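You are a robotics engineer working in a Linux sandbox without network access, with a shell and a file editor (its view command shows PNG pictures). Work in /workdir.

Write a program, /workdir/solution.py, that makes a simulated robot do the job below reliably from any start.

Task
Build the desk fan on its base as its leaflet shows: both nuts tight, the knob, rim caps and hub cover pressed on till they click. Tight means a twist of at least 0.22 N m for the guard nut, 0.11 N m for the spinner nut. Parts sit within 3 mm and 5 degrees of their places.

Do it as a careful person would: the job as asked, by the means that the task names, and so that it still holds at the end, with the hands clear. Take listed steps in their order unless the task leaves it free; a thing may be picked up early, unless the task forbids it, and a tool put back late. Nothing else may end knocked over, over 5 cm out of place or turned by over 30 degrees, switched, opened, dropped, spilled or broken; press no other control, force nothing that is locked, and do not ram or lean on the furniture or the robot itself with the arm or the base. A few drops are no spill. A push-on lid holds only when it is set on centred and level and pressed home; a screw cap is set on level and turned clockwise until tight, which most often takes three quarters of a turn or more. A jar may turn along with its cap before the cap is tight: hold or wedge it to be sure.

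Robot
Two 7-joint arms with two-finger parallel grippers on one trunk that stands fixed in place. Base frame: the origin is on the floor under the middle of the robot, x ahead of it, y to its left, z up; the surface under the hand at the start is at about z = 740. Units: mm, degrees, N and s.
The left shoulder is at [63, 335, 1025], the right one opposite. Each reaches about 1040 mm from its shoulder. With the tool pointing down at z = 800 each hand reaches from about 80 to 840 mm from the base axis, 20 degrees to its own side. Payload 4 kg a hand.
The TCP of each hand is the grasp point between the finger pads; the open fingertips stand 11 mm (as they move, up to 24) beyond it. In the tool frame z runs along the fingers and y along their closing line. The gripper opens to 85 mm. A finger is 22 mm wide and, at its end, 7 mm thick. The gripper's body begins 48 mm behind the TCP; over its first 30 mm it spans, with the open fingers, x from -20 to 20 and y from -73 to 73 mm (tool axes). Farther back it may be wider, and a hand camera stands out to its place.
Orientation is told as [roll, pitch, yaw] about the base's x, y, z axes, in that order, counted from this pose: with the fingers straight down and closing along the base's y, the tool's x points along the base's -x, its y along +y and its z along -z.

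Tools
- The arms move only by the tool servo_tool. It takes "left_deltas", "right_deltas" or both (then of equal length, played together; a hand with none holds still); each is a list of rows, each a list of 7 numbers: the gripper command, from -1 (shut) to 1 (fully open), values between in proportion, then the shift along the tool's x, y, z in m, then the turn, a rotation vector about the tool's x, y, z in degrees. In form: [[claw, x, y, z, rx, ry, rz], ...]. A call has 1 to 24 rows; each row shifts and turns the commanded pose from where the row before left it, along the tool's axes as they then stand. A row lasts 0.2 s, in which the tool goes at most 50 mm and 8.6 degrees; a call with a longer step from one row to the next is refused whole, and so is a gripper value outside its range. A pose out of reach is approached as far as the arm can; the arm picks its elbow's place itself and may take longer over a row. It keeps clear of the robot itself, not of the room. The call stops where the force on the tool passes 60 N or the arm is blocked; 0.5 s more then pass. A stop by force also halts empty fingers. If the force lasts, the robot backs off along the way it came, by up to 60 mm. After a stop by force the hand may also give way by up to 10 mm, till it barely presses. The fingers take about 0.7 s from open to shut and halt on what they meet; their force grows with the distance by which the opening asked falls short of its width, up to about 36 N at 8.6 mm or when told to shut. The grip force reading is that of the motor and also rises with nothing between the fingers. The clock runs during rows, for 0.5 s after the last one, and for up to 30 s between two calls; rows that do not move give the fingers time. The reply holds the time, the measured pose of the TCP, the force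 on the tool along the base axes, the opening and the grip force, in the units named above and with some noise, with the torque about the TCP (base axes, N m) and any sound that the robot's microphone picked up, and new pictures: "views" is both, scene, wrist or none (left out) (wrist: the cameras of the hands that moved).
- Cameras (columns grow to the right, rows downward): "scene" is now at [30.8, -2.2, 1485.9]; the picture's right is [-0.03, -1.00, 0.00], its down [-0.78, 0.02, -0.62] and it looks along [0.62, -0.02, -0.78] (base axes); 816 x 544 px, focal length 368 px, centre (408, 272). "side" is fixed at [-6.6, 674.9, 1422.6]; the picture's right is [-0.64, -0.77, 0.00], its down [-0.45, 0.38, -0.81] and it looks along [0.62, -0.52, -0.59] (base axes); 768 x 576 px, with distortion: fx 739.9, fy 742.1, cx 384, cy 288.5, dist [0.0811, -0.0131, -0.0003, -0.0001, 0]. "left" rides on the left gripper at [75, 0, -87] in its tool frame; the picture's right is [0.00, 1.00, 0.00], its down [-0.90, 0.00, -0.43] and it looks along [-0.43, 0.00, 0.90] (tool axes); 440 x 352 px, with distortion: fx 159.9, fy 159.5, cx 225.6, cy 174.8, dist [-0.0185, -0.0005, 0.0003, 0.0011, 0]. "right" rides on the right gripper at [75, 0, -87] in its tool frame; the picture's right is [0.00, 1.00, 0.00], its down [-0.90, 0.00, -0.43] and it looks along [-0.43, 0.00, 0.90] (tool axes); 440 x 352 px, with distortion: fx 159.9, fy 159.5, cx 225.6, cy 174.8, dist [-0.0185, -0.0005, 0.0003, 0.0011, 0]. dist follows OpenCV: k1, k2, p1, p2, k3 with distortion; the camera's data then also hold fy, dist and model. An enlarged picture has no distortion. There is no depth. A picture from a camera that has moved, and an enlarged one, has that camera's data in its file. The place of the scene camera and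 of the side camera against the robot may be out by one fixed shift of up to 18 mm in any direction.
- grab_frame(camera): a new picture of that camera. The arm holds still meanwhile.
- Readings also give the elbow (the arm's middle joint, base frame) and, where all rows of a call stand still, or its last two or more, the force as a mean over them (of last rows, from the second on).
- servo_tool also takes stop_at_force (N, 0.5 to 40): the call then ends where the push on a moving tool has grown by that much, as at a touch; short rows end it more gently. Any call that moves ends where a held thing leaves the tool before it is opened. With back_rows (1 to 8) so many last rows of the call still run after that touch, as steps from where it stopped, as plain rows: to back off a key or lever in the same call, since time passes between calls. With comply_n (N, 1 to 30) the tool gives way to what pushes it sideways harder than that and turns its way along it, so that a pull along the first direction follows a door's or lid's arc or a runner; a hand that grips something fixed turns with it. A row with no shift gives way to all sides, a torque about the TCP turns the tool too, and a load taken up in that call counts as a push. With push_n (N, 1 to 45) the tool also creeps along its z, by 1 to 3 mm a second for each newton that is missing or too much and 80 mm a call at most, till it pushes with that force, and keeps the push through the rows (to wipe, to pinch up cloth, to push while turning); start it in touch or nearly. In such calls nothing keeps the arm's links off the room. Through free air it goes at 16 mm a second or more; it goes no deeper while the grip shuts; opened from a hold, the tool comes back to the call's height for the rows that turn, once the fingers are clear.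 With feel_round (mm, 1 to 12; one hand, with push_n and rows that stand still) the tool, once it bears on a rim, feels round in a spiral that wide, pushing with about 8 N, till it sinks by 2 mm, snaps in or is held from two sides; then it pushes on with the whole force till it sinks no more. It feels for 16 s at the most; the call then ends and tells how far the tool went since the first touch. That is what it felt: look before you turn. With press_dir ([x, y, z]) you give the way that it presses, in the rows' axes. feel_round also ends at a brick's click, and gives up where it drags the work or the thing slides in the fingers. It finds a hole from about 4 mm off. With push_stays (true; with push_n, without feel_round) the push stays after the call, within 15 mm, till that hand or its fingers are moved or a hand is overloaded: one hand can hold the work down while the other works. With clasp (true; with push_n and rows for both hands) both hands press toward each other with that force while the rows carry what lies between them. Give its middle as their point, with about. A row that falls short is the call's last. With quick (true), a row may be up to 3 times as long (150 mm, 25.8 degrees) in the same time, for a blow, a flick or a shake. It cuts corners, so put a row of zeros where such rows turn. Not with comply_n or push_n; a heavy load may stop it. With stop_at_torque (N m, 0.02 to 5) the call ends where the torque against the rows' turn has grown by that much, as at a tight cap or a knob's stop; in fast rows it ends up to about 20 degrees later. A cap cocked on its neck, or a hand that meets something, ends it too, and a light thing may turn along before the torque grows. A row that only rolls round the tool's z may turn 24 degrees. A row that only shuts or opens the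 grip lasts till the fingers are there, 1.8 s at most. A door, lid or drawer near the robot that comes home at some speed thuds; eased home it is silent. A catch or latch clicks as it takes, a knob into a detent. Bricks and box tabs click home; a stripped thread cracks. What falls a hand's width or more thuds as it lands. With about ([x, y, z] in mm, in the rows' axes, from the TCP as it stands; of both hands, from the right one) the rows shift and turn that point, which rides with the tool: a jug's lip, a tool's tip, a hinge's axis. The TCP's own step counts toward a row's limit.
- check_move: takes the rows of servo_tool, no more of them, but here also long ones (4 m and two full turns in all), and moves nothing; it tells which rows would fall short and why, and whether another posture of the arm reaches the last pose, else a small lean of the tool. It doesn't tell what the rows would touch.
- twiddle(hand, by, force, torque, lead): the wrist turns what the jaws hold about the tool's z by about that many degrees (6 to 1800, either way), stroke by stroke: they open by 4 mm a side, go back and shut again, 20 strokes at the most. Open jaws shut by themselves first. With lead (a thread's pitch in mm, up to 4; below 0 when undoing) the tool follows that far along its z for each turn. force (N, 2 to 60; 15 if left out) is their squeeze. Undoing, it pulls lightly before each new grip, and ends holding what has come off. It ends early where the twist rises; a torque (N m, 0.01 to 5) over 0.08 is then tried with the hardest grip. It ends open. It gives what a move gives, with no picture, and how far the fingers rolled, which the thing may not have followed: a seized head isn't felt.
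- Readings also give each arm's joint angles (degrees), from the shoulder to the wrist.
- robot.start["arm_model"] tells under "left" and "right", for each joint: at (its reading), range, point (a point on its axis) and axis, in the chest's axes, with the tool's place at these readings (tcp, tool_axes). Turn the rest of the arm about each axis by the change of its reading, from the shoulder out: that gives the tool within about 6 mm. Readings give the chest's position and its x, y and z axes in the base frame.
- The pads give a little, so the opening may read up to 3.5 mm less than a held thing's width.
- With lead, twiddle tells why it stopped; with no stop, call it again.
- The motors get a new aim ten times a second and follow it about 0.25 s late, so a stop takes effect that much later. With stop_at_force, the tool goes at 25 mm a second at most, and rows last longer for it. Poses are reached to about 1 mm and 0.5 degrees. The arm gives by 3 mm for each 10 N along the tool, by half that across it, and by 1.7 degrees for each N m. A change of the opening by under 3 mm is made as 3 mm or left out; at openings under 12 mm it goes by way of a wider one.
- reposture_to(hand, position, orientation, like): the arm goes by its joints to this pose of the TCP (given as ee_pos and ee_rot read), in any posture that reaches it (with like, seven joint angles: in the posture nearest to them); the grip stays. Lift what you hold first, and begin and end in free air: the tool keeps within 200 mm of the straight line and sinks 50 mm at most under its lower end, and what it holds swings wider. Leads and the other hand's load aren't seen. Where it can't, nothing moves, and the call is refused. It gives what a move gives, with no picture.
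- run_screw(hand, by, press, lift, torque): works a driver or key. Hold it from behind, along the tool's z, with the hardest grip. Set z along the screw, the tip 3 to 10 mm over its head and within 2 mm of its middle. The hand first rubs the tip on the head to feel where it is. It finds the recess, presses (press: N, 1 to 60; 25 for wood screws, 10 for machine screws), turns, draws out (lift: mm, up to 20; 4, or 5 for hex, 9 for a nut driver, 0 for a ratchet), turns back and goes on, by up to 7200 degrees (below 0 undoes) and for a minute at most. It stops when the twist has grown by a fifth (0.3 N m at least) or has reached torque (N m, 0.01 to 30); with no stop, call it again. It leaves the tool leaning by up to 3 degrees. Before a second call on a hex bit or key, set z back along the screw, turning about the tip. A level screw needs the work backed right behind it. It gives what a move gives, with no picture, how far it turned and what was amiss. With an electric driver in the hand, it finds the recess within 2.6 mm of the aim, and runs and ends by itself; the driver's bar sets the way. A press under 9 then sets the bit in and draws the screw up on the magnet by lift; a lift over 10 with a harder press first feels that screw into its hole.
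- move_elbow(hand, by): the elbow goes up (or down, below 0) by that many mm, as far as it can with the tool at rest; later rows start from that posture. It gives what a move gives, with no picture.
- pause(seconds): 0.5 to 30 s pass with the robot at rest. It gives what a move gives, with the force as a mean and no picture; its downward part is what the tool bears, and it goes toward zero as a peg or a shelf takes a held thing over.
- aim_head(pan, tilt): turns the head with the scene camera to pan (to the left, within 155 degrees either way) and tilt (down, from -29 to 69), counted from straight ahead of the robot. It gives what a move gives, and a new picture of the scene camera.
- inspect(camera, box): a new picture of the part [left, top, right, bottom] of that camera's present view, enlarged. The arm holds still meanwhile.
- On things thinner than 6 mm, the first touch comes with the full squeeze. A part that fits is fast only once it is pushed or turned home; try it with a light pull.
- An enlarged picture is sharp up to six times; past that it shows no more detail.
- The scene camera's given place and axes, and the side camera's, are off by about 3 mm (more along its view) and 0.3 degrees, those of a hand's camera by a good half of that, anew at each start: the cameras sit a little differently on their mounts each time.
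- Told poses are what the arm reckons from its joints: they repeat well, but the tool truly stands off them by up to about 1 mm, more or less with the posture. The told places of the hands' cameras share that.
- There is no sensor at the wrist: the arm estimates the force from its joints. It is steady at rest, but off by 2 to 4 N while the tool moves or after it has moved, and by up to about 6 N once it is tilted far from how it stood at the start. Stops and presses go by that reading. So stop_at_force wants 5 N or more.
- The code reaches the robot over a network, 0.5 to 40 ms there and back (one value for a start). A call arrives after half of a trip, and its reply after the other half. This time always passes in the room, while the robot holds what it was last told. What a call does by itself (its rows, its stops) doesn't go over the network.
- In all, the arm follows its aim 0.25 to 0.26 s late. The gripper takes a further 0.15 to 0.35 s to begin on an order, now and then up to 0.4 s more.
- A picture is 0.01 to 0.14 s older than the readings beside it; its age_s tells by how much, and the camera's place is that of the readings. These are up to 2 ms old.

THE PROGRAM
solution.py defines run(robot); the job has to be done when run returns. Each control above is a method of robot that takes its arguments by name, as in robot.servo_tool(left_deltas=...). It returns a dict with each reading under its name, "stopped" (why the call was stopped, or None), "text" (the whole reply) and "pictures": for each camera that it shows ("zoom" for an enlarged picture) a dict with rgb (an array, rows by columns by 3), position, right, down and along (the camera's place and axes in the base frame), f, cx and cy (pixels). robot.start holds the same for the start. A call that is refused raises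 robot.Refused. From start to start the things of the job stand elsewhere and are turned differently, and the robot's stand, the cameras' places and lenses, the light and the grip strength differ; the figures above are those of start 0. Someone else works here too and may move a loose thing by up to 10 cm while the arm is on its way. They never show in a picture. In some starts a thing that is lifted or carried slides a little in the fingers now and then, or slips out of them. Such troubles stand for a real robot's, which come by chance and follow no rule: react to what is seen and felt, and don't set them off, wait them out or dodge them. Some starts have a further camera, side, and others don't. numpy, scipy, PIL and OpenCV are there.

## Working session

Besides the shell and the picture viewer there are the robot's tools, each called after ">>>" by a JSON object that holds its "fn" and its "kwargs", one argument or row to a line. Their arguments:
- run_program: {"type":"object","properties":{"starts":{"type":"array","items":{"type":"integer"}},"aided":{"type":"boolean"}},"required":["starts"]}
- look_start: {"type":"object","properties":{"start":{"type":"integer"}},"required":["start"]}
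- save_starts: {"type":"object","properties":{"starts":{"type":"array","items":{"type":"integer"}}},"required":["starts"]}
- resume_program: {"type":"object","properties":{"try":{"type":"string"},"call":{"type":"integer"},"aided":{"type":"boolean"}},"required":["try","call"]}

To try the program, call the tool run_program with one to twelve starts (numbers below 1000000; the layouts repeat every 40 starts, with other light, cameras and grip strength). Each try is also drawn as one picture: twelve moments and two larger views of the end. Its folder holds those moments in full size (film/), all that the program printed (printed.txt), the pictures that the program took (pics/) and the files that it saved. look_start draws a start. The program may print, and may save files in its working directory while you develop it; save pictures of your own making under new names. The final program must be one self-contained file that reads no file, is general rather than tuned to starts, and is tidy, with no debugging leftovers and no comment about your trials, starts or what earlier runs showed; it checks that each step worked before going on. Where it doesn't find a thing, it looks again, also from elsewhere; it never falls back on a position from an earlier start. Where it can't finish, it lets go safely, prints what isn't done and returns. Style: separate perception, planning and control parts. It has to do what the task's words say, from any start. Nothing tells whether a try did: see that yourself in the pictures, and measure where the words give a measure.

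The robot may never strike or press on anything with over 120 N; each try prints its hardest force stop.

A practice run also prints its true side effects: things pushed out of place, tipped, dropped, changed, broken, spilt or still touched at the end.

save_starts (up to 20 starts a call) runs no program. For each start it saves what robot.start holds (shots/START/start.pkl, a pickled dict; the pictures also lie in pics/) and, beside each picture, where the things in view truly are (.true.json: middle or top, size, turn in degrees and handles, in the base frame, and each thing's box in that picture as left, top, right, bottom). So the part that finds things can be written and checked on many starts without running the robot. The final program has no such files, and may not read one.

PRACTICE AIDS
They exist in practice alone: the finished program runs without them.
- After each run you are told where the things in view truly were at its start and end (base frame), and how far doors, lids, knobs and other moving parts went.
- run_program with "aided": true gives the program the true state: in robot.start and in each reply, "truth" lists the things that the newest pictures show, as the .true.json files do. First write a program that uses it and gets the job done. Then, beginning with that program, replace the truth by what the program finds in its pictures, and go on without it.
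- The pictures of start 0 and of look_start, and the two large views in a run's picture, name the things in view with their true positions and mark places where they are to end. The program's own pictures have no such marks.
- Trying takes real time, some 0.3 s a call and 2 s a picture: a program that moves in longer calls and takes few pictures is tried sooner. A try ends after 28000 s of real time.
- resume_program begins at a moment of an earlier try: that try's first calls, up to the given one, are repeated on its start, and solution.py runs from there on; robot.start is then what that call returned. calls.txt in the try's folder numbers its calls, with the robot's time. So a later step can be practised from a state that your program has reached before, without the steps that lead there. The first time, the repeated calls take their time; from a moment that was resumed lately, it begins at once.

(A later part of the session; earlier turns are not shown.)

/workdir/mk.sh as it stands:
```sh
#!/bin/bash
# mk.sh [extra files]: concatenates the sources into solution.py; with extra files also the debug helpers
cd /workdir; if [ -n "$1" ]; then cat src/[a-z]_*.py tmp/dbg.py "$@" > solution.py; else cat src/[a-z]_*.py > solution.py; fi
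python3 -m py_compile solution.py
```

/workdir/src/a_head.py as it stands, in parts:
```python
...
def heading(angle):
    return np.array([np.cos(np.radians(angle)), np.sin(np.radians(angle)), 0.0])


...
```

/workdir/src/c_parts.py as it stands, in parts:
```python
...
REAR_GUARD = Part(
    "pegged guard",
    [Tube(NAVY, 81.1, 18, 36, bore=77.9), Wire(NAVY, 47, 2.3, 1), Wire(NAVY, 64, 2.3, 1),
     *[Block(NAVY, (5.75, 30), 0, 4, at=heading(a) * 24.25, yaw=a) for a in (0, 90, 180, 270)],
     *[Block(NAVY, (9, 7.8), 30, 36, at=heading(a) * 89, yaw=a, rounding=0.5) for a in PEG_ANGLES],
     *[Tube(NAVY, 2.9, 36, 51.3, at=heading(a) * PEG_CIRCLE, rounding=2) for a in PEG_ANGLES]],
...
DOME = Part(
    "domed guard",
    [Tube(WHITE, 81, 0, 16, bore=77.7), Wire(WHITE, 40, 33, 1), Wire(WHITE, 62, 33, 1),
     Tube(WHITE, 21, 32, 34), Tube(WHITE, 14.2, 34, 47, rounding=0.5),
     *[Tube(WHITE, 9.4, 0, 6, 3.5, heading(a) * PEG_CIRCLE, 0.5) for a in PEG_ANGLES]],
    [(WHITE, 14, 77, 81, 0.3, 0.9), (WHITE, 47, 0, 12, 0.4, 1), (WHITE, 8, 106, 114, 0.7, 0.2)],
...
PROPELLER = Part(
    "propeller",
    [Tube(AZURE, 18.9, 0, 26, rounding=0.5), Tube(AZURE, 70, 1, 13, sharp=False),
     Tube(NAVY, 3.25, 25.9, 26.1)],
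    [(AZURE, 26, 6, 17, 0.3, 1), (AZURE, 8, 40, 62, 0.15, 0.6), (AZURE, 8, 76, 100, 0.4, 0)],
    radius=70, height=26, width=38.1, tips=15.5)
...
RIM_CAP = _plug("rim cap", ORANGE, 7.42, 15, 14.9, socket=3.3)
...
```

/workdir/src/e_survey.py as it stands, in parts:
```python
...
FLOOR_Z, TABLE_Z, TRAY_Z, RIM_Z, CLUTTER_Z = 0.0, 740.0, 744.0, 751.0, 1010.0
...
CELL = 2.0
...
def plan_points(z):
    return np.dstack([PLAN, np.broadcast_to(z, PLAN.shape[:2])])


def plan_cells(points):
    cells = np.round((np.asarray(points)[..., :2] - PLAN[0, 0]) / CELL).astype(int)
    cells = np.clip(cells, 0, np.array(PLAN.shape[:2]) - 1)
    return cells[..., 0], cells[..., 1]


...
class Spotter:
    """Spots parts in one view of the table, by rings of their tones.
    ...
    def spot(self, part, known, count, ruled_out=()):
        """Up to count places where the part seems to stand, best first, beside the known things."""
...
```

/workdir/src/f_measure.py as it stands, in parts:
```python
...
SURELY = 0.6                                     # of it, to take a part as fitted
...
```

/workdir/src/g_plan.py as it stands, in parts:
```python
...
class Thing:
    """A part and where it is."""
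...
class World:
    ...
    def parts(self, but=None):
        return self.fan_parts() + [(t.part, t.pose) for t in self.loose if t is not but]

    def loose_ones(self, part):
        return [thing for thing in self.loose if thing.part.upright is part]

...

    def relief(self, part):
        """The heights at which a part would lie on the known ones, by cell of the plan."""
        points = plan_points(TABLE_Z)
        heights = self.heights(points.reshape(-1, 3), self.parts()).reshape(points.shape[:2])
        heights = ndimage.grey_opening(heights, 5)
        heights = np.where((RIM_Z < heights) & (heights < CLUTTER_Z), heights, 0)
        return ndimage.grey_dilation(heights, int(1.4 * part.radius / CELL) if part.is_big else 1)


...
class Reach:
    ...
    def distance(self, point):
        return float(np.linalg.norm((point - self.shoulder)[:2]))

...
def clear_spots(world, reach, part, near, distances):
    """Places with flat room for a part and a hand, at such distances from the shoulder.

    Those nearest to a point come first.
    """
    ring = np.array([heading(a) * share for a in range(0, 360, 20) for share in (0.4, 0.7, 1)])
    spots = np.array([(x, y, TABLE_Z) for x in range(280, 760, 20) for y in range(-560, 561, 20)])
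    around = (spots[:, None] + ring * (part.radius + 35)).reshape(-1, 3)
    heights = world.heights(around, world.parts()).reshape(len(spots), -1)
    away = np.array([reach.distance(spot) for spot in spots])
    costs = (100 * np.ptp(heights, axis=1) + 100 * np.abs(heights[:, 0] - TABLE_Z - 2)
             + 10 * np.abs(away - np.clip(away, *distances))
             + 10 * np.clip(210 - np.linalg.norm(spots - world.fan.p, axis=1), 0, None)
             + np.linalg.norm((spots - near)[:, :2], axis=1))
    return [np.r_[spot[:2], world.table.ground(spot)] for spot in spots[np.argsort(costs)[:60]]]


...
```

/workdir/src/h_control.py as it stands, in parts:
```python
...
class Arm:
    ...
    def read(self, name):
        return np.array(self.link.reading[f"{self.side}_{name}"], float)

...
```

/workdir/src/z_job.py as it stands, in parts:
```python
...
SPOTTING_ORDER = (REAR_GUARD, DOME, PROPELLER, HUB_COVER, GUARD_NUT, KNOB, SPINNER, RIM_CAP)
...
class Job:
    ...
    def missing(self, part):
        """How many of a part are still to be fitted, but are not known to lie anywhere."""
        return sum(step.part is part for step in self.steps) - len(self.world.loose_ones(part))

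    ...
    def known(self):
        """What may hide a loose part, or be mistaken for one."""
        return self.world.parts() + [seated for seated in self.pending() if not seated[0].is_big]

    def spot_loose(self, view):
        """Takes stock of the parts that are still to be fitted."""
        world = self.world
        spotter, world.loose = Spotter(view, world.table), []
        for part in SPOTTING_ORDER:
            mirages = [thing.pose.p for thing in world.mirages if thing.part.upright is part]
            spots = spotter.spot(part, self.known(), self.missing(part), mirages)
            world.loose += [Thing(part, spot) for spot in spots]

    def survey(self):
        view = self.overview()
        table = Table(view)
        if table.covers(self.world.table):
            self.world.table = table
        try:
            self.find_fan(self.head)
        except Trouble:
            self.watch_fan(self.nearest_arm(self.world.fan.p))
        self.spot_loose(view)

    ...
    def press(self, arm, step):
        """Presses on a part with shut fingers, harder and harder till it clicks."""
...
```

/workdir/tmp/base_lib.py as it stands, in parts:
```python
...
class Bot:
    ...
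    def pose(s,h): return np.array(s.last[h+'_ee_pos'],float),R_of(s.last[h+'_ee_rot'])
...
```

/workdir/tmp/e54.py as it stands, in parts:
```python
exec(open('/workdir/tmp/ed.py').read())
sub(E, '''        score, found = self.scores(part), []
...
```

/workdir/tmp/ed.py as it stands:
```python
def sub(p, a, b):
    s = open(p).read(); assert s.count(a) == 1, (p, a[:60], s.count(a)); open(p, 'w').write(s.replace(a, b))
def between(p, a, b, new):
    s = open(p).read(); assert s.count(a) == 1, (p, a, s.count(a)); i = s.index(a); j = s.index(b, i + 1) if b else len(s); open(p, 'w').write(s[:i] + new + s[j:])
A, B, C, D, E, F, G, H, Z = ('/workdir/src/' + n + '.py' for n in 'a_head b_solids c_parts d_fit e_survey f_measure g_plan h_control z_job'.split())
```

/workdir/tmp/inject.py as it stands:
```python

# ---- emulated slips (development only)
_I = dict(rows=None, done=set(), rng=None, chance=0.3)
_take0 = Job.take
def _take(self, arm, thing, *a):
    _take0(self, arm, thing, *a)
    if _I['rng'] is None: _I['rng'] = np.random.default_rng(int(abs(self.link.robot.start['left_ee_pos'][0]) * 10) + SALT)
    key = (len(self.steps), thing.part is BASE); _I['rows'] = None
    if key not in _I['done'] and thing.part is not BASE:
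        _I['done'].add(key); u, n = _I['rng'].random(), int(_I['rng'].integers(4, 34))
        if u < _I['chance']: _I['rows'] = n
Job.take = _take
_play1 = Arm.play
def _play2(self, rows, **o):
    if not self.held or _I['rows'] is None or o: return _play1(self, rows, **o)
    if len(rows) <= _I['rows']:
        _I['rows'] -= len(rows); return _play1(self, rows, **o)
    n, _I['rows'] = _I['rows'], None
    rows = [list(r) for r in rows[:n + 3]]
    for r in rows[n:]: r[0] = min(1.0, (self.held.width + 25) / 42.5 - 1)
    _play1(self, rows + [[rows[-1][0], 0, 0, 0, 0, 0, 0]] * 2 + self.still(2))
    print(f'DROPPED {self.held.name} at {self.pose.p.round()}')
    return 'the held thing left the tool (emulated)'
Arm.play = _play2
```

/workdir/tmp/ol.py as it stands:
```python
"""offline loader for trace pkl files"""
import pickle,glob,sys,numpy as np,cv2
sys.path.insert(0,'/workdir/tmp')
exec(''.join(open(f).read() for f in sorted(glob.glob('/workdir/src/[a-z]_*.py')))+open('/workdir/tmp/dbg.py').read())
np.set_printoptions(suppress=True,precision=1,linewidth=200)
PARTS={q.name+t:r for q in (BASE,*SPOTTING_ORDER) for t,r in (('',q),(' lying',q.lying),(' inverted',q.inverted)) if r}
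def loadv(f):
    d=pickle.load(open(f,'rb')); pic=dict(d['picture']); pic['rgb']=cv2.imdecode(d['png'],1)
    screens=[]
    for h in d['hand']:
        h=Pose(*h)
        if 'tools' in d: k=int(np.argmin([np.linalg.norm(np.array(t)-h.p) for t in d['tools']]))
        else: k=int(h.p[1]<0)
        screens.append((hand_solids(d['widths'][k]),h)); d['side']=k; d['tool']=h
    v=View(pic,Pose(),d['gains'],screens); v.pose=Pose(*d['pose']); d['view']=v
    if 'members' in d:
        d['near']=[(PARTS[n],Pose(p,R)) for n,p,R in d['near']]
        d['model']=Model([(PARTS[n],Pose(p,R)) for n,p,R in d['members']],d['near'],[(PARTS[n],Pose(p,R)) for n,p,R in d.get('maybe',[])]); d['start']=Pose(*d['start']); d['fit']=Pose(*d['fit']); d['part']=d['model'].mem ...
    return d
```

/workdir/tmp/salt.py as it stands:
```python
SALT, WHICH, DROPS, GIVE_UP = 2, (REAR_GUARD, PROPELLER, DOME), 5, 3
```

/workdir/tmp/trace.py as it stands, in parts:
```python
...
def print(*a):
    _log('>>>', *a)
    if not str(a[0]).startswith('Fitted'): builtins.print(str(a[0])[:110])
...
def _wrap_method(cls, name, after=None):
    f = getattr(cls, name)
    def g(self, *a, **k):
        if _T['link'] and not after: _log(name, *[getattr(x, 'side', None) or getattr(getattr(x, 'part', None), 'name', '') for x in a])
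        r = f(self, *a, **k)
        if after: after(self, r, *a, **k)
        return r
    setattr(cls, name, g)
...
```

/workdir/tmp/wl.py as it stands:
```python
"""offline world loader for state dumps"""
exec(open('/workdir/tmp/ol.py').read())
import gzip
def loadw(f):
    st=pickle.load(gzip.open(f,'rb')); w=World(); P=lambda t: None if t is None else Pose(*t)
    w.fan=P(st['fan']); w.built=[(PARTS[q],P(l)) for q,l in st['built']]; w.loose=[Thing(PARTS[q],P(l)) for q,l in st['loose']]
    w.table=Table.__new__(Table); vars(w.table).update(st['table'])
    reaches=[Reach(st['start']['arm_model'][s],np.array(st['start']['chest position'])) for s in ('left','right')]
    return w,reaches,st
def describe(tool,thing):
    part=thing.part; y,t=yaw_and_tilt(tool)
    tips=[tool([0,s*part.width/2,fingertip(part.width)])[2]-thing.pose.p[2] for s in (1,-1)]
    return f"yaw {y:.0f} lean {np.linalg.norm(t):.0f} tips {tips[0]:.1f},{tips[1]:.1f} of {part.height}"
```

View /workdir/runs/058_start15/film.png

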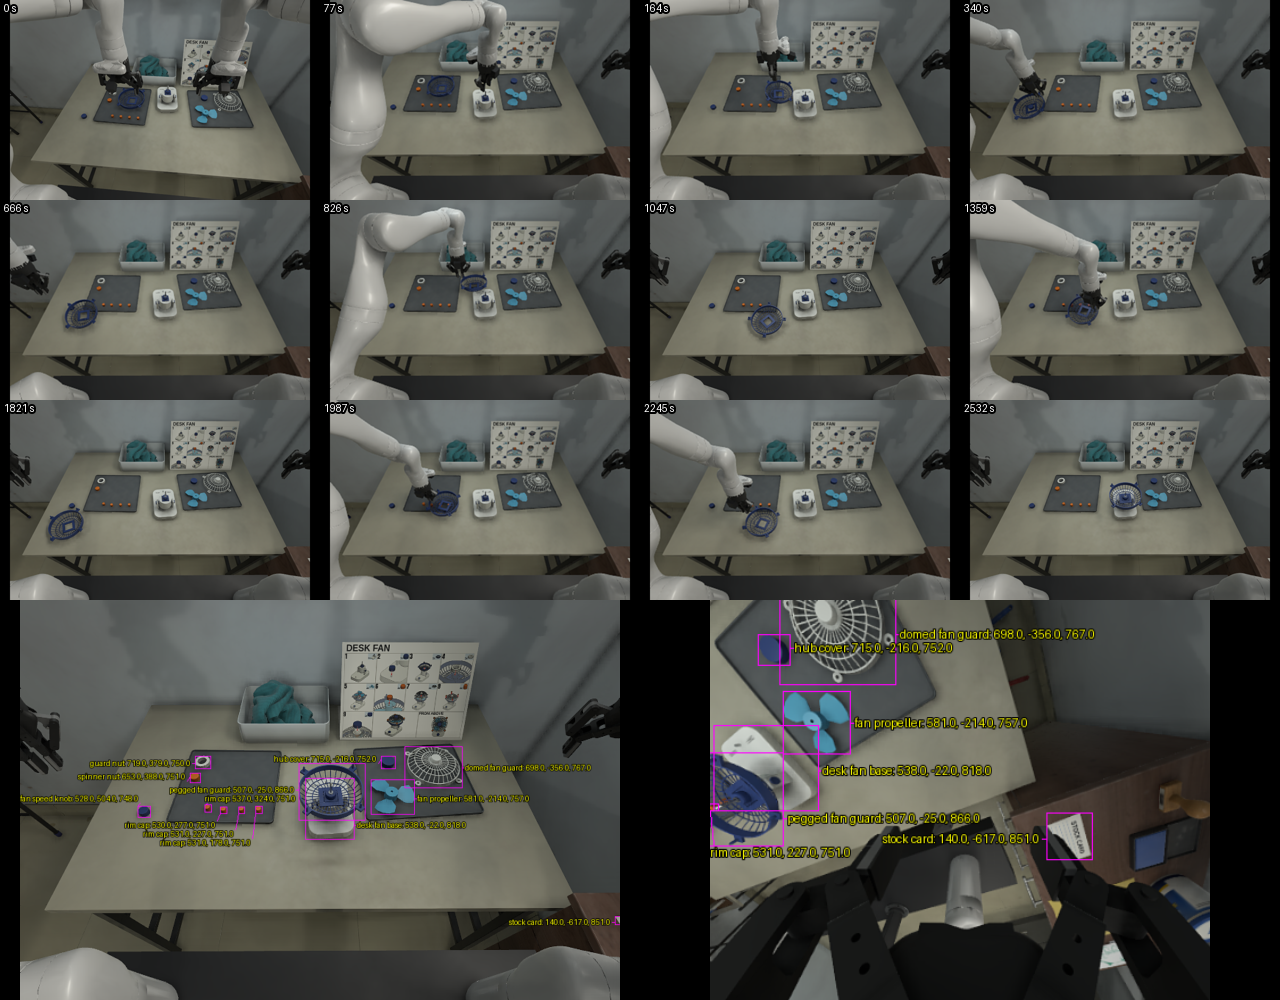

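```bash
cd /workdir; cat > tmp/e55.py <<'E'
exec(open('/workdir/tmp/ed.py').read())
sub(G, '''    def relief(self, part):
        """The heights at which a part would lie on the known ones, by cell of the plan."""
        points = plan_points(TABLE_Z)
        heights = self.heights(points.reshape(-1, 3), self.parts()).reshape(points.shape[:2])
        heights = ndimage.grey_opening(heights, 5)
''', '''    def height_map(self):
        points = plan_points(TABLE_Z)
        return self.heights(points.reshape(-1, 3), self.parts()).reshape(points.shape[:2])

    def relief(self, part):
        """The heights at which a part would lie on the known ones, by cell of the plan."""
        heights = ndimage.grey_opening(self.height_map(), 5)
''')
between(G, '    ring = np.array([heading(a) * share', '             + 10 * np.abs(away', '''    spots = np.array([(x, y, TABLE_Z) for x in range(280, 760, 20) for y in range(-560, 561, 20)])
    flat = np.isin(world.height_map(), (TABLE_Z, TRAY_Z))
    room = CELL * ndimage.distance_transform_edt(flat)[plan_cells(spots)] - part.radius
    away = np.array([reach.distance(spot) for spot in spots])
    costs = (50 * np.clip(5 - room, 0, None) + 15 * np.clip(35 - room, 0, None)
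''')
between(Z, '    def spot_loose(', '    def survey(', '''    def spot_loose(self, view):
        """Takes stock of the parts that are still to be fitted.

        One that does not show now counts as hidden, till a closer look fails to find it.
        """
        world = self.world
        earlier = [thing for thing in world.loose if thing not in world.mirages]
        spotter, world.loose = Spotter(view, world.table), []
        for part in SPOTTING_ORDER:
            mirages = [thing.pose.p for thing in world.mirages if thing.part.upright is part]
            spots = spotter.spot(part, self.known(), self.missing(part), mirages)
            world.loose += [Thing(part, spot) for spot in spots]
            hidden = [thing for thing in earlier if thing.part.upright is part and all(
                np.linalg.norm(thing.pose.p - spot.p) > 20 for spot in spots)]
            world.loose += hidden[:self.missing(part)]

''')
E
python3 tmp/e55.py; cat > tmp/b7.py <<'E'
exec(open('tmp/wl.py').read())
import time
for run in sorted(glob.glob('runs/04[56]_*'))[::2]+['runs/058_start15']:
    sts=sorted(glob.glob(run+'/state_*.gz'),key=lambda s:int(s.split('_')[-1].split('.')[0]))
    w,reaches,st=loadw(sts[0]); out=[]
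    for part in (REAR_GUARD,DOME,PROPELLER,RIM_CAP):
        th=w.loose_ones(part)[0]; w.loose.remove(th); r=reaches[int(th.pose.p[1]<0)]; t0=time.time()
        s=clear_spots(w,r,part,w.fan.p+[30,130*np.sign(th.pose.p[1]),0],(320,640))[0]; dt=time.time()-t0
        flat=np.isin(w.height_map(),(TABLE_Z,TRAY_Z)); room=CELL*ndimage.distance_transform_edt(flat)[plan_cells(s)]-part.radius
        out.append(f"{s.round().astype(int).tolist()} room {room:.0f} d {r.distance(s):.0f}"); w.loose.append(th)
    print(run[5:],*out,f'{dt:.2f}',sep=' | ')
E
python3 tmp/b7.py
```

```text
045_start160 | [340, 180, 740] room 24 d 322 | [320, -140, 740] room 20 d 324 | [340, -140, 740] room 44 d 340 | [400, 200, 740] room 52 d 369 | 0.17
045_start164 | [620, 300, 744] room 12 d 557 | [340, -180, 740] room 8 d 319 | [340, -180, 740] room 38 d 319 | [400, 240, 740] room 43 d 347 | 0.16
045_start168 | [340, 520, 740] room 25 d 340 | [600, -180, 744] room 30 d 562 | [360, -160, 740] room 38 d 348 | [400, 280, 740] room 51 d 348 | 0.17
045_start172 | [340, 240, 740] room 32 d 299 | [340, -160, 740] room 24 d 329 | [360, -160, 740] room 34 d 346 | [420, 260, 740] room 43 d 371 | 0.15
045_start175 | [640, 240, 744] room 10 d 583 | [380, -360, 740] room 30 d 320 | [380, -180, 740] room 46 d 355 | [440, 180, 740] room 37 d 404 | 0.17
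045_start177 | [340, 100, 740] room 28 d 365 | [640, -100, 740] room 26 d 629 | [660, -120, 740] room 41 d 640 | [400, 100, 740] room 59 d 412 | 0.17
046_start181 | [380, 200, 740] room 22 d 349 | [380, -340, 740] room 28 d 321 | [380, -160, 740] room 49 d 366 | [440, 200, 740] room 53 d 405 | 0.18
046_start184 | [380, 180, 740] room 34 d 355 | [660, -400, 744] room 38 d 606 | [400, -260, 740] room 50 d 350 | [460, 160, 740] room 49 d 436 | 0.16
046_start187 | [420, 140, 740] room 20 d 409 | [440, -300, 740] room 32 d 385 | [460, -300, 740] room 42 d 405 | [480, 140, 740] room 53 d 463 | 0.17
046_start190 | [380, 300, 740] room 28 d 325 | [380, -420, 740] room 28 d 331 | [400, -220, 740] room 46 d 359 | [440, 180, 740] room 49 d 413 | 0.16
046_start193 | [420, 160, 740] room 22 d 402 | [420, -260, 740] room 20 d 370 | [440, -260, 740] room 45 d 389 | [500, 180, 740] room 47 d 469 | 0.18
046_start195 | [440, 520, 740] room 34 d 423 | [700, -320, 744] room 30 d 640 | [440, -220, 740] room 54 d 397 | [480, 200, 740] room 43 d 435 | 0.19
058_start15 | [360, 140, 740] room 12 d 359 | [380, -300, 740] room 28 d 322 | [380, -200, 740] room 50 d 348 | [440, 180, 740] room 37 d 411 | 0.16
```

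```bash
cd /workdir; cat > tmp/e56.py <<'E'
exec(open('/workdir/tmp/ed.py').read())
between(Z, '        if (support > SURELY and np.linalg.norm((pose.p - low.p)', '    def press(self', '''        if support <= SURELY:
            return None
        if part.period:
            world.loose = [thing for thing in world.loose if thing.part.upright is not part]
        if (np.linalg.norm((pose.p - low.p)[:2]) < 3 and pose.tilt < 2.5
                and low.p[2] - 3 < pose.p[2] < high.p[2] + 3):
            return pose
        if part.period:
            world.loose.append(Thing(part, pose))
        return None

''')
E
python3 tmp/e56.py; cp -r src bak/src_061
sed -i "s/if u < _I\['chance'\]:/if u < (0.55 if thing.part.is_big else 0.15):/; s/self.held.width + 25/self.held.width + 16/" tmp/inject.py; echo "SALT = 11" > tmp/salt.py; cat >> tmp/inject.py <<'E'
_wrap_method(Job, 'turn_over', lambda s, r, a, b: print('turned over', b.held.name))
E
./mk.sh tmp/trace.py tmp/inject.py tmp/salt.py
```

```text
(no output)
```

>>> {"fn": "run_program", "kwargs": {
  "starts": [1,6,7,10,11,15,20,26,29,33],
  "aided": true
}}

```text
start 1: the program ran to its end; ended at 919 s after 447 calls; force stops 0; side effects: none; picture: runs/061_start1/film.png
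truly, at the start (base frame, mm): desk fan base middle [611.0, 68.0, 818.0], turned -83.0 degrees; pegged fan guard middle [619.0, 277.0, 770.0], turned -87.0 degrees; fan propeller middle [561.0, -136.0, 757.0], turned -89.0 degrees; domed fan guard middle [662.0, -283.0, 767.0], turned -89.0 degrees; guard nut middle [665.0, 420.0, 750.0], turned -87.0 degrees; spinner nut middle [596.0, 416.0, 751.0], turned -87.0 degrees; rim cap middle [482.0, 354.0, 751.0], turned -87.0 degrees; rim cap middle [485.0, 304.0, 751.0], turned -87.0 degrees; rim cap middle [488.0, 254.0, 751.0], turned -87.0 degrees; rim cap middle [490.0, 204.0, 751.0], turned -87.0 degrees; hub cover middle [533.0, -302.0, 752.0], turned 40.0 degrees; fan speed knob middle [492.0, 528.0, 748.0], turned -92.0 degrees; fan nuts tray middle [586.0, 315.0, 745.0], turned -87.0 degrees; fan blade tray middle [617.0, -212.0, 745.0], turned -89.0 degrees
truly, at the end (base frame, mm): desk fan base middle [390.0, 21.0, 818.0], turned -83.0 degrees; pegged fan guard middle [420.0, 25.0, 866.0], turned -83.0 degrees; fan propeller middle [423.0, 18.0, 874.0], turned -72.0 degrees; domed fan guard middle [420.0, 25.0, 899.0], turned -173.0 degrees; guard nut middle [420.0, 25.0, 851.0], turned -136.0 degrees; spinner nut middle [420.0, 25.0, 895.0], turned -136.0 degrees; rim cap middle [349.0, 80.0, 890.0], turned -119.0 degrees; rim cap middle [475.0, 97.0, 890.0], turned -27.0 degrees; rim cap middle [492.0, -30.0, 890.0], turned -121.0 degrees; rim cap middle [365.0, -46.0, 890.0], turned 172.0 degrees; hub cover middle [420.0, 25.0, 919.0], turned 87.0 degrees; fan speed knob middle [316.0, 12.0, 776.0], turned -145.0 degrees; stock card middle [90.0, -567.0, 851.0], turned -176.0 degrees; fan nuts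 tray middle [586.0, 315.0, 745.0], turned -87.0 degrees
DROPPED domed guard at [ 408. -109.  985.]
Trouble: the right arm was stopped: the held thing left the tool (emulated).
turned over

start 6: the program ran to its end; ended at 1181 s after 589 calls; force stops 0; side effects: none; picture: runs/061_start6/film.png
truly, at the start (base frame, mm): desk fan base middle [691.0, 31.0, 818.0], turned 82.0 degrees; pegged fan guard middle [691.0, 235.0, 770.0], turned -90.0 degrees; fan propeller middle [612.0, -182.0, 757.0], turned -90.0 degrees; domed fan guard middle [709.0, -332.0, 767.0], turned -90.0 degrees; guard nut middle [746.0, 375.0, 750.0], turned -90.0 degrees; spinner nut middle [676.0, 375.0, 751.0], turned -90.0 degrees; rim cap middle [559.0, 320.0, 751.0], turned -90.0 degrees; rim cap middle [559.0, 270.0, 751.0], turned -90.0 degrees; rim cap middle [559.0, 220.0, 751.0], turned -90.0 degrees; rim cap middle [559.0, 170.0, 751.0], turned -90.0 degrees; hub cover middle [576.0, -366.0, 752.0], turned -118.0 degrees; fan speed knob middle [572.0, 466.0, 748.0], turned -60.0 degrees; fan nuts tray middle [661.0, 275.0, 745.0], turned -90.0 degrees; fan blade tray middle [666.0, -260.0, 745.0], turned -90.0 degrees
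truly, at the end (base frame, mm): desk fan base middle [508.0, -10.0, 818.0], turned 81.0 degrees; pegged fan guard middle [478.0, -5.0, 866.0], turned -98.0 degrees; fan propeller middle [485.0, -6.0, 874.0], turned -8.0 degrees; domed fan guard middle [478.0, -5.0, 899.0], turned -8.0 degrees; guard nut middle [478.0, -5.0, 851.0], turned -133.0 degrees; spinner nut middle [478.0, -5.0, 895.0], turned -129.0 degrees; rim cap middle [532.0, -77.0, 890.0], turned -145.0 degrees; rim cap middle [406.0, -59.0, 890.0], turned -89.0 degrees; rim cap middle [424.0, 67.0, 890.0], turned -137.0 degrees; rim cap middle [550.0, 49.0, 890.0], turned -30.0 degrees; hub cover middle [478.0, -5.0, 919.0], turned -71.0 degrees; fan speed knob middle [581.0, -21.0, 776.0], turned -115.0 degrees; stock card middle [140.0, -617.0, 851.0], turned -176.0 degrees
DROPPED knob at [581. -20. 885.]
Trouble: the left arm was stopped: the held thing left the tool (emulated).
DROPPED pegged guard at [487.  72. 949.]
Trouble: the left arm was stopped: the held thing left the tool (emulated).
Trouble: the fingers did not get the propeller.
DROPPED propeller at [ 512. -102.  985.]
Trouble: the right arm was stopped: the held thing left the tool (emulated).
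turned over
DROPPED domed guard at [477.  -6. 986.]
Trouble: the right arm was stopped: the held thing left the tool (emulated).
DROPPED rim cap at [470.  87. 985.]
Trouble: the left arm was stopped: the held thing left the tool (emulated).
DROPPED rim cap at [534. -80. 925.]
Trouble: the left arm was stopped: the held thing left the tool (emulated).

start 7: the program ran to its end; ended at 932 s after 463 calls; force stops 0; side effects: none; picture: runs/061_start7/film.png
truly, at the start (base frame, mm): desk fan base middle [592.0, 62.0, 818.0], turned -89.0 degrees; pegged fan guard middle [641.0, 285.0, 770.0], turned -90.0 degrees; fan propeller middle [542.0, -139.0, 757.0], turned -86.0 degrees; domed fan guard middle [651.0, -281.0, 767.0], turned -86.0 degrees; guard nut middle [696.0, 425.0, 750.0], turned -90.0 degrees; spinner nut middle [626.0, 425.0, 751.0], turned -90.0 degrees; rim cap middle [509.0, 370.0, 751.0], turned -90.0 degrees; rim cap middle [509.0, 320.0, 751.0], turned -90.0 degrees; rim cap middle [509.0, 270.0, 751.0], turned -90.0 degrees; rim cap middle [509.0, 220.0, 751.0], turned -90.0 degrees; hub cover middle [505.0, -264.0, 752.0], turned 127.0 degrees; fan speed knob middle [552.0, 515.0, 748.0], turned 99.0 degrees; fan blade tray middle [603.0, -212.0, 745.0], turned -86.0 degrees; desk fan leaflet middle [876.0, -247.0, 873.0], turned -88.0 degrees; fan nuts tray middle [611.0, 325.0, 745.0], turned -90.0 degrees
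truly, at the end (base frame, mm): desk fan base middle [414.0, 23.0, 818.0], turned -90.0 degrees; pegged fan guard middle [445.0, 23.0, 866.0], turned -90.0 degrees; fan propeller middle [448.0, 16.0, 874.0], turned -66.0 degrees; domed fan guard middle [445.0, 23.0, 899.0], turned -90.0 degrees; guard nut middle [445.0, 23.0, 851.0], turned -151.0 degrees; spinner nut middle [445.0, 23.0, 895.0], turned -144.0 degrees; rim cap middle [381.0, 86.0, 890.0], turned -126.0 degrees; rim cap middle [509.0, 86.0, 890.0], turned -41.0 degrees; rim cap middle [508.0, -41.0, 890.0], turned -118.0 degrees; rim cap middle [381.0, -41.0, 890.0], turned 142.0 degrees; hub cover middle [445.0, 23.0, 919.0], turned 136.0 degrees; fan speed knob middle [340.0, 23.0, 776.0], turned 35.0 degrees; stock card middle [90.0, -567.0, 851.0], turned -176.0 degrees; fan nuts tray middle [611.0, 325.0, 745.0], turned -90.0 degrees
DROPPED pegged guard at [572. 245. 985.]
Trouble: the left arm was stopped: the held thing left the tool (emulated).
DROPPED rim cap at [379. -42. 941.]
Trouble: the left arm was stopped: the held thing left the tool (emulated).
DROPPED hub cover at [444.  23. 985.]
Trouble: the right arm was stopped: the held thing left the tool (emulated).

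start 10: the program ran to its end; ended at 846 s after 415 calls; force stops 0; side effects: none; picture: runs/061_start10/film.png
truly, at the start (base frame, mm): desk fan base middle [602.0, 39.0, 818.0], turned -90.0 degrees; pegged fan guard middle [621.0, 230.0, 770.0], turned -91.0 degrees; fan propeller middle [553.0, -158.0, 757.0], turned -94.0 degrees; domed fan guard middle [639.0, -314.0, 767.0], turned -94.0 degrees; guard nut middle [678.0, 369.0, 750.0], turned -91.0 degrees; spinner nut middle [608.0, 370.0, 751.0], turned -91.0 degrees; rim cap middle [490.0, 317.0, 751.0], turned -91.0 degrees; rim cap middle [489.0, 267.0, 751.0], turned -91.0 degrees; rim cap middle [489.0, 217.0, 751.0], turned -91.0 degrees; rim cap middle [488.0, 167.0, 751.0], turned -91.0 degrees; hub cover middle [501.0, -353.0, 752.0], turned -35.0 degrees; fan speed knob middle [535.0, 484.0, 748.0], turned 25.0 degrees; fan blade tray middle [602.0, -239.0, 745.0], turned -94.0 degrees; fan nuts tray middle [591.0, 270.0, 745.0], turned -91.0 degrees; desk fan leaflet middle [875.0, -280.0, 873.0], turned -90.0 degrees
truly, at the end (base frame, mm): desk fan base middle [363.0, 1.0, 818.0], turned -89.0 degrees; pegged fan guard middle [395.0, 1.0, 866.0], turned -89.0 degrees; fan propeller middle [398.0, -6.0, 874.0], turned -64.0 degrees; domed fan guard middle [395.0, 2.0, 899.0], turned -89.0 degrees; guard nut middle [394.0, 1.0, 851.0], turned -130.0 degrees; spinner nut middle [394.0, 1.0, 895.0], turned -133.0 degrees; rim cap middle [330.0, 63.0, 890.0], turned -142.0 degrees; rim cap middle [457.0, 66.0, 890.0], turned -32.0 degrees; rim cap middle [460.0, -62.0, 890.0], turned -112.0 degrees; rim cap middle [332.0, -64.0, 890.0], turned 160.0 degrees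; hub cover middle [395.0, 2.0, 919.0], turned 20.0 degrees; fan speed knob middle [289.0, 0.0, 776.0], turned -35.0 degrees; stock card middle [90.0, -617.0, 851.0], turned -176.0 degrees; fan nuts tray middle [591.0, 270.0, 745.0], turned -91.0 degrees
DROPPED pegged guard at [622. 310. 985.]
Trouble: the left arm was stopped: the held thing left the tool (emulated).

start 11: the program ran to its end; ended at 1167 s after 544 calls; force stops 0; side effects: none; picture: runs/061_start11/film.png
truly, at the start (base frame, mm): desk fan base middle [544.0, 84.0, 818.0], turned 84.0 degrees; pegged fan guard middle [610.0, 291.0, 770.0], turned -88.0 degrees; fan propeller middle [553.0, -154.0, 757.0], turned -89.0 degrees; domed fan guard middle [653.0, -301.0, 767.0], turned -89.0 degrees; guard nut middle [661.0, 433.0, 750.0], turned -88.0 degrees; spinner nut middle [591.0, 431.0, 751.0], turned -88.0 degrees; rim cap middle [476.0, 372.0, 751.0], turned -88.0 degrees; rim cap middle [477.0, 322.0, 751.0], turned -88.0 degrees; rim cap middle [479.0, 272.0, 751.0], turned -88.0 degrees; rim cap middle [480.0, 222.0, 751.0], turned -88.0 degrees; hub cover middle [510.0, -343.0, 752.0], turned -122.0 degrees; fan speed knob middle [524.0, 452.0, 752.0], turned 29.0 degrees; fan nuts tray middle [579.0, 330.0, 745.0], turned -88.0 degrees; fan blade tray middle [609.0, -230.0, 745.0], turned -89.0 degrees
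truly, at the end (base frame, mm): desk fan base middle [514.0, 26.0, 818.0], turned 85.0 degrees; pegged fan guard middle [483.0, 28.0, 866.0], turned -96.0 degrees; fan propeller middle [486.0, 21.0, 874.0], turned -65.0 degrees; domed fan guard middle [484.0, 28.0, 899.0], turned -96.0 degrees; guard nut middle [483.0, 28.0, 851.0], turned -120.0 degrees; spinner nut middle [483.0, 28.0, 895.0], turned -134.0 degrees; rim cap middle [540.0, -42.0, 890.0], turned -157.0 degrees; rim cap middle [413.0, -28.0, 890.0], turned -48.0 degrees; rim cap middle [427.0, 98.0, 890.0], turned -130.0 degrees; rim cap middle [553.0, 85.0, 890.0], turned -28.0 degrees; hub cover middle [484.0, 28.0, 919.0], turned -69.0 degrees; fan speed knob middle [588.0, 19.0, 776.0], turned -94.0 degrees; stock card middle [90.0, -567.0, 851.0], turned -176.0 degrees; fan nuts tray middle [579.0, 330.0, 745.0], turned -88.0 degrees
DROPPED pegged guard at [449. -16. 985.]
Trouble: the left arm was stopped: the held thing left the tool (emulated).
DROPPED propeller at [522. -68. 984.]
Trouble: the right arm was stopped: the held thing left the tool (emulated).
turned over
DROPPED domed guard at [482.  28. 985.]
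Trouble: the right arm was stopped: the held thing left the tool (emulated).
DROPPED rim cap at [424. 101. 941.]
Trouble: the left arm was stopped: the held thing left the tool (emulated).
DROPPED rim cap at [409. -30. 941.]
Trouble: the left arm was stopped: the held thing left the tool (emulated).

start 15: the program ran to its end; ended at 1001 s after 493 calls; force stops 0; side effects: none; picture: runs/061_start15/film.png
truly, at the start (base frame, mm): desk fan base middle [688.0, 20.0, 818.0], turned 95.0 degrees; pegged fan guard middle [660.0, 240.0, 770.0], turned -91.0 degrees; fan propeller middle [589.0, -214.0, 757.0], turned -86.0 degrees; domed fan guard middle [698.0, -356.0, 767.0], turned -86.0 degrees; guard nut middle [718.0, 379.0, 750.0], turned -91.0 degrees; spinner nut middle [648.0, 380.0, 751.0], turned -91.0 degrees; rim cap middle [530.0, 328.0, 751.0], turned -91.0 degrees; rim cap middle [529.0, 278.0, 751.0], turned -91.0 degrees; rim cap middle [527.0, 228.0, 751.0], turned -91.0 degrees; rim cap middle [526.0, 178.0, 751.0], turned -91.0 degrees; hub cover middle [715.0, -216.0, 752.0], turned -56.0 degrees; fan speed knob middle [518.0, 494.0, 748.0], turned 76.0 degrees; fan nuts tray middle [631.0, 281.0, 745.0], turned -91.0 degrees; fan blade tray middle [650.0, -288.0, 745.0], turned -86.0 degrees
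truly, at the end (base frame, mm): desk fan base middle [538.0, -23.0, 818.0], turned 95.0 degrees; pegged fan guard middle [507.0, -26.0, 866.0], turned -85.0 degrees; fan propeller middle [510.0, -32.0, 874.0], turned -67.0 degrees; domed fan guard middle [507.0, -26.0, 899.0], turned -85.0 degrees; guard nut middle [507.0, -26.0, 851.0], turned -133.0 degrees; spinner nut middle [507.0, -26.0, 895.0], turned -142.0 degrees; rim cap middle [576.0, -83.0, 890.0], turned -127.0 degrees; rim cap middle [449.0, -95.0, 890.0], turned -161.0 degrees; rim cap middle [438.0, 32.0, 890.0], turned -123.0 degrees; rim cap middle [565.0, 43.0, 890.0], turned -27.0 degrees; hub cover middle [507.0, -26.0, 919.0], turned -28.0 degrees; fan speed knob middle [612.0, -17.0, 776.0], turned 32.0 degrees; stock card middle [140.0, -617.0, 851.0], turned -176.0 degrees
DROPPED pegged guard at [662. 318. 985.]
Trouble: the left arm was stopped: the held thing left the tool (emulated).
DROPPED rim cap at [568.  46. 952.]
Trouble: the left arm was stopped: the held thing left the tool (emulated).
DROPPED rim cap at [534. 276. 985.]
Trouble: the left arm was stopped: the held thing left the tool (emulated).
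Trouble: the fingers did not get the hub cover.

start 20: the program ran to its end; ended at 1386 s after 708 calls; force stops 0; side effects: none; picture: runs/061_start20/film.png
truly, at the start (base frame, mm): desk fan base middle [660.0, -67.0, 818.0], turned 86.0 degrees; pegged fan guard middle [668.0, 140.0, 770.0], turned -87.0 degrees; fan propeller middle [489.0, -353.0, 755.0], turned 158.0 degrees; domed fan guard middle [674.0, -453.0, 767.0], turned -168.0 degrees; guard nut middle [715.0, 283.0, 750.0], turned -87.0 degrees; spinner nut middle [645.0, 279.0, 751.0], turned -87.0 degrees; rim cap middle [531.0, 218.0, 751.0], turned -87.0 degrees; rim cap middle [534.0, 168.0, 751.0], turned -87.0 degrees; rim cap middle [537.0, 118.0, 751.0], turned -87.0 degrees; rim cap middle [539.0, 68.0, 751.0], turned -87.0 degrees; hub cover middle [677.0, -306.0, 752.0], turned -171.0 degrees; fan speed knob middle [533.0, 403.0, 748.0], turned -164.0 degrees; fan nuts tray middle [636.0, 178.0, 745.0], turned -87.0 degrees
truly, at the end (base frame, mm): desk fan base middle [469.0, -99.0, 818.0], turned 86.0 degrees; pegged fan guard middle [439.0, -96.0, 866.0], turned 86.0 degrees; fan propeller middle [431.0, -97.0, 874.0], turned -174.0 degrees; domed fan guard middle [439.0, -97.0, 899.0], turned 86.0 degrees; guard nut middle [438.0, -97.0, 851.0], turned -135.0 degrees; spinner nut middle [438.0, -97.0, 895.0], turned -126.0 degrees; rim cap middle [498.0, -164.0, 890.0], turned -24.0 degrees; rim cap middle [371.0, -155.0, 890.0], turned 117.0 degrees; rim cap middle [380.0, -28.0, 890.0], turned -126.0 degrees; rim cap middle [507.0, -37.0, 890.0], turned -44.0 degrees; hub cover middle [439.0, -97.0, 919.0], turned 125.0 degrees; fan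 speed knob middle [543.0, -104.0, 776.0], turned 139.0 degrees; stock card middle [140.0, -717.0, 851.0], turned -176.0 degrees; fan blade tray middle [658.0, -397.0, 745.0], turned -94.0 degrees
DROPPED pegged guard at [664. 217. 985.]
Trouble: the left arm was stopped: the held thing left the tool (emulated).
Trouble: the pegged guard is not where it was.
DROPPED domed guard at [439. -95. 985.]
Trouble: the right arm was stopped: the held thing left the tool (emulated).
turned over
DROPPED rim cap at [544.  66. 949.]
Trouble: the left arm was stopped: the held thing left the tool (emulated).
DROPPED rim cap at [496.  84. 985.]
Trouble: the left arm was stopped: the held thing left the tool (emulated).
DROPPED rim cap at [519.  47. 985.]
Trouble: the left arm was stopped: the held thing left the tool (emulated).
DROPPED hub cover at [ 499. -150.  985.]
Trouble: the right arm was stopped: the held thing left the tool (emulated).

start 26: the program ran to its end; ended at 991 s after 501 calls; force stops 0; side effects: none; picture: runs/061_start26/film.png
truly, at the start (base frame, mm): desk fan base middle [625.0, 24.0, 818.0], turned -94.0 degrees; pegged fan guard middle [682.0, 223.0, 770.0], turned -89.0 degrees; fan propeller middle [603.0, -187.0, 757.0], turned -92.0 degrees; domed fan guard middle [696.0, -339.0, 767.0], turned -92.0 degrees; guard nut middle [735.0, 364.0, 750.0], turned -89.0 degrees; spinner nut middle [665.0, 363.0, 751.0], turned -89.0 degrees; rim cap middle [549.0, 306.0, 751.0], turned -89.0 degrees; rim cap middle [550.0, 256.0, 751.0], turned -89.0 degrees; rim cap middle [551.0, 206.0, 751.0], turned -89.0 degrees; rim cap middle [552.0, 156.0, 751.0], turned -89.0 degrees; hub cover middle [561.0, -390.0, 752.0], turned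 -27.0 degrees; fan speed knob middle [552.0, 472.0, 748.0], turned 19.0 degrees; fan blade tray middle [655.0, -266.0, 745.0], turned -92.0 degrees; fan nuts tray middle [652.0, 263.0, 745.0], turned -89.0 degrees
truly, at the end (base frame, mm): desk fan base middle [436.0, -20.0, 818.0], turned -94.0 degrees; pegged fan guard middle [467.0, -22.0, 866.0], turned -94.0 degrees; fan propeller middle [470.0, -29.0, 874.0], turned -71.0 degrees; domed fan guard middle [468.0, -22.0, 899.0], turned -94.0 degrees; guard nut middle [467.0, -22.0, 851.0], turned -125.0 degrees; spinner nut middle [467.0, -22.0, 895.0], turned -121.0 degrees; rim cap middle [408.0, 45.0, 890.0], turned -143.0 degrees; rim cap middle [535.0, 37.0, 890.0], turned -41.0 degrees; rim cap middle [527.0, -90.0, 890.0], turned -122.0 degrees; rim cap middle [400.0, -82.0, 890.0], turned 15.0 degrees; hub cover middle [468.0, -22.0, 919.0], turned 26.0 degrees; fan speed knob middle [362.0, -15.0, 776.0], turned -28.0 degrees; stock card middle [140.0, -617.0, 851.0], turned -176.0 degrees
DROPPED knob at [552. 471. 986.]
Trouble: the left arm was stopped: the held thing left the tool (emulated).
DROPPED pegged guard at [682. 302. 849.]
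Trouble: the left arm was stopped: the held thing left the tool (emulated).
DROPPED rim cap at [528. 112. 984.]
Trouble: the left arm was stopped: the held thing left the tool (emulated).

start 29: the program ran to its end; ended at 983 s after 486 calls; force stops 0; side effects: none; picture: runs/061_start29/film.png
truly, at the start (base frame, mm): desk fan base middle [741.0, -26.0, 818.0], turned -91.0 degrees; pegged fan guard middle [725.0, 177.0, 770.0], turned -90.0 degrees; fan propeller middle [521.0, -214.0, 756.0], turned -73.0 degrees; domed fan guard middle [733.0, -402.0, 767.0], turned -89.0 degrees; guard nut middle [780.0, 317.0, 750.0], turned -90.0 degrees; spinner nut middle [710.0, 317.0, 751.0], turned -90.0 degrees; rim cap middle [593.0, 262.0, 751.0], turned -90.0 degrees; rim cap middle [593.0, 212.0, 751.0], turned -90.0 degrees; rim cap middle [593.0, 162.0, 751.0], turned -90.0 degrees; rim cap middle [593.0, 112.0, 751.0], turned -90.0 degrees; hub cover middle [767.0, -214.0, 752.0], turned 14.0 degrees; fan speed knob middle [576.0, 413.0, 748.0], turned 15.0 degrees; fan nuts tray middle [695.0, 217.0, 745.0], turned -90.0 degrees; fan blade tray middle [689.0, -331.0, 745.0], turned -89.0 degrees
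truly, at the end (base frame, mm): desk fan base middle [432.0, -24.0, 818.0], turned -90.0 degrees; pegged fan guard middle [464.0, -23.0, 866.0], turned -89.0 degrees; fan propeller middle [466.0, -31.0, 874.0], turned -71.0 degrees; domed fan guard middle [464.0, -23.0, 899.0], turned 0.0 degrees; guard nut middle [463.0, -24.0, 851.0], turned -135.0 degrees; spinner nut middle [463.0, -24.0, 895.0], turned -138.0 degrees; rim cap middle [399.0, 40.0, 890.0], turned -119.0 degrees; rim cap middle [527.0, 41.0, 890.0], turned -28.0 degrees; rim cap middle [528.0, -86.0, 890.0], turned -117.0 degrees; rim cap middle [401.0, -88.0, 890.0], turned 146.0 degrees; hub cover middle [464.0, -23.0, 919.0], turned 40.0 degrees; fan speed knob middle [358.0, -24.0, 776.0], turned -39.0 degrees; stock card middle [190.0, -667.0, 851.0], turned -176.0 degrees
Trouble: the fingers did not get the knob.
DROPPED domed guard at [ 619. -157.  985.]
Trouble: the right arm was stopped: the held thing left the tool (emulated).
Trouble: the domed guard is not where it was.

start 33: the program ran to its end; ended at 908 s after 451 calls; force stops 0; side effects: none; picture: runs/061_start33/film.png
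truly, at the start (base frame, mm): desk fan base middle [683.0, -25.0, 818.0], turned -90.0 degrees; pegged fan guard middle [729.0, 174.0, 770.0], turned -92.0 degrees; fan propeller middle [642.0, -221.0, 757.0], turned -87.0 degrees; domed fan guard middle [748.0, -365.0, 767.0], turned -87.0 degrees; guard nut middle [789.0, 312.0, 750.0], turned -92.0 degrees; spinner nut middle [719.0, 314.0, 751.0], turned -92.0 degrees; rim cap middle [600.0, 264.0, 751.0], turned -92.0 degrees; rim cap middle [598.0, 214.0, 751.0], turned -92.0 degrees; rim cap middle [596.0, 164.0, 751.0], turned -92.0 degrees; rim cap middle [594.0, 114.0, 751.0], turned -92.0 degrees; hub cover middle [808.0, -240.0, 752.0], turned 171.0 degrees; fan speed knob middle [597.0, 437.0, 748.0], turned -123.0 degrees; fan blade tray middle [701.0, -295.0, 745.0], turned -87.0 degrees; fan nuts tray middle [700.0, 215.0, 745.0], turned -92.0 degrees
truly, at the end (base frame, mm): desk fan base middle [460.0, -54.0, 818.0], turned -90.0 degrees; pegged fan guard middle [491.0, -54.0, 866.0], turned -90.0 degrees; fan propeller middle [493.0, -61.0, 874.0], turned -71.0 degrees; domed fan guard middle [491.0, -54.0, 899.0], turned -90.0 degrees; guard nut middle [491.0, -54.0, 851.0], turned -135.0 degrees; spinner nut middle [491.0, -54.0, 895.0], turned -138.0 degrees; rim cap middle [427.0, 10.0, 890.0], turned -137.0 degrees; rim cap middle [555.0, 10.0, 890.0], turned -28.0 degrees; rim cap middle [555.0, -117.0, 890.0], turned -111.0 degrees; rim cap middle [428.0, -118.0, 890.0], turned 150.0 degrees; hub cover middle [491.0, -54.0, 919.0], turned 44.0 degrees; fan speed knob middle [386.0, -54.0, 776.0], turned -174.0 degrees; stock card middle [190.0, -667.0, 851.0], turned -176.0 degrees
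Trouble: the left arm was stopped: stopped in row 5 (left hand): the held thing left the tool; the commanded p
Trouble: the fingers did not get the rim cap.
```

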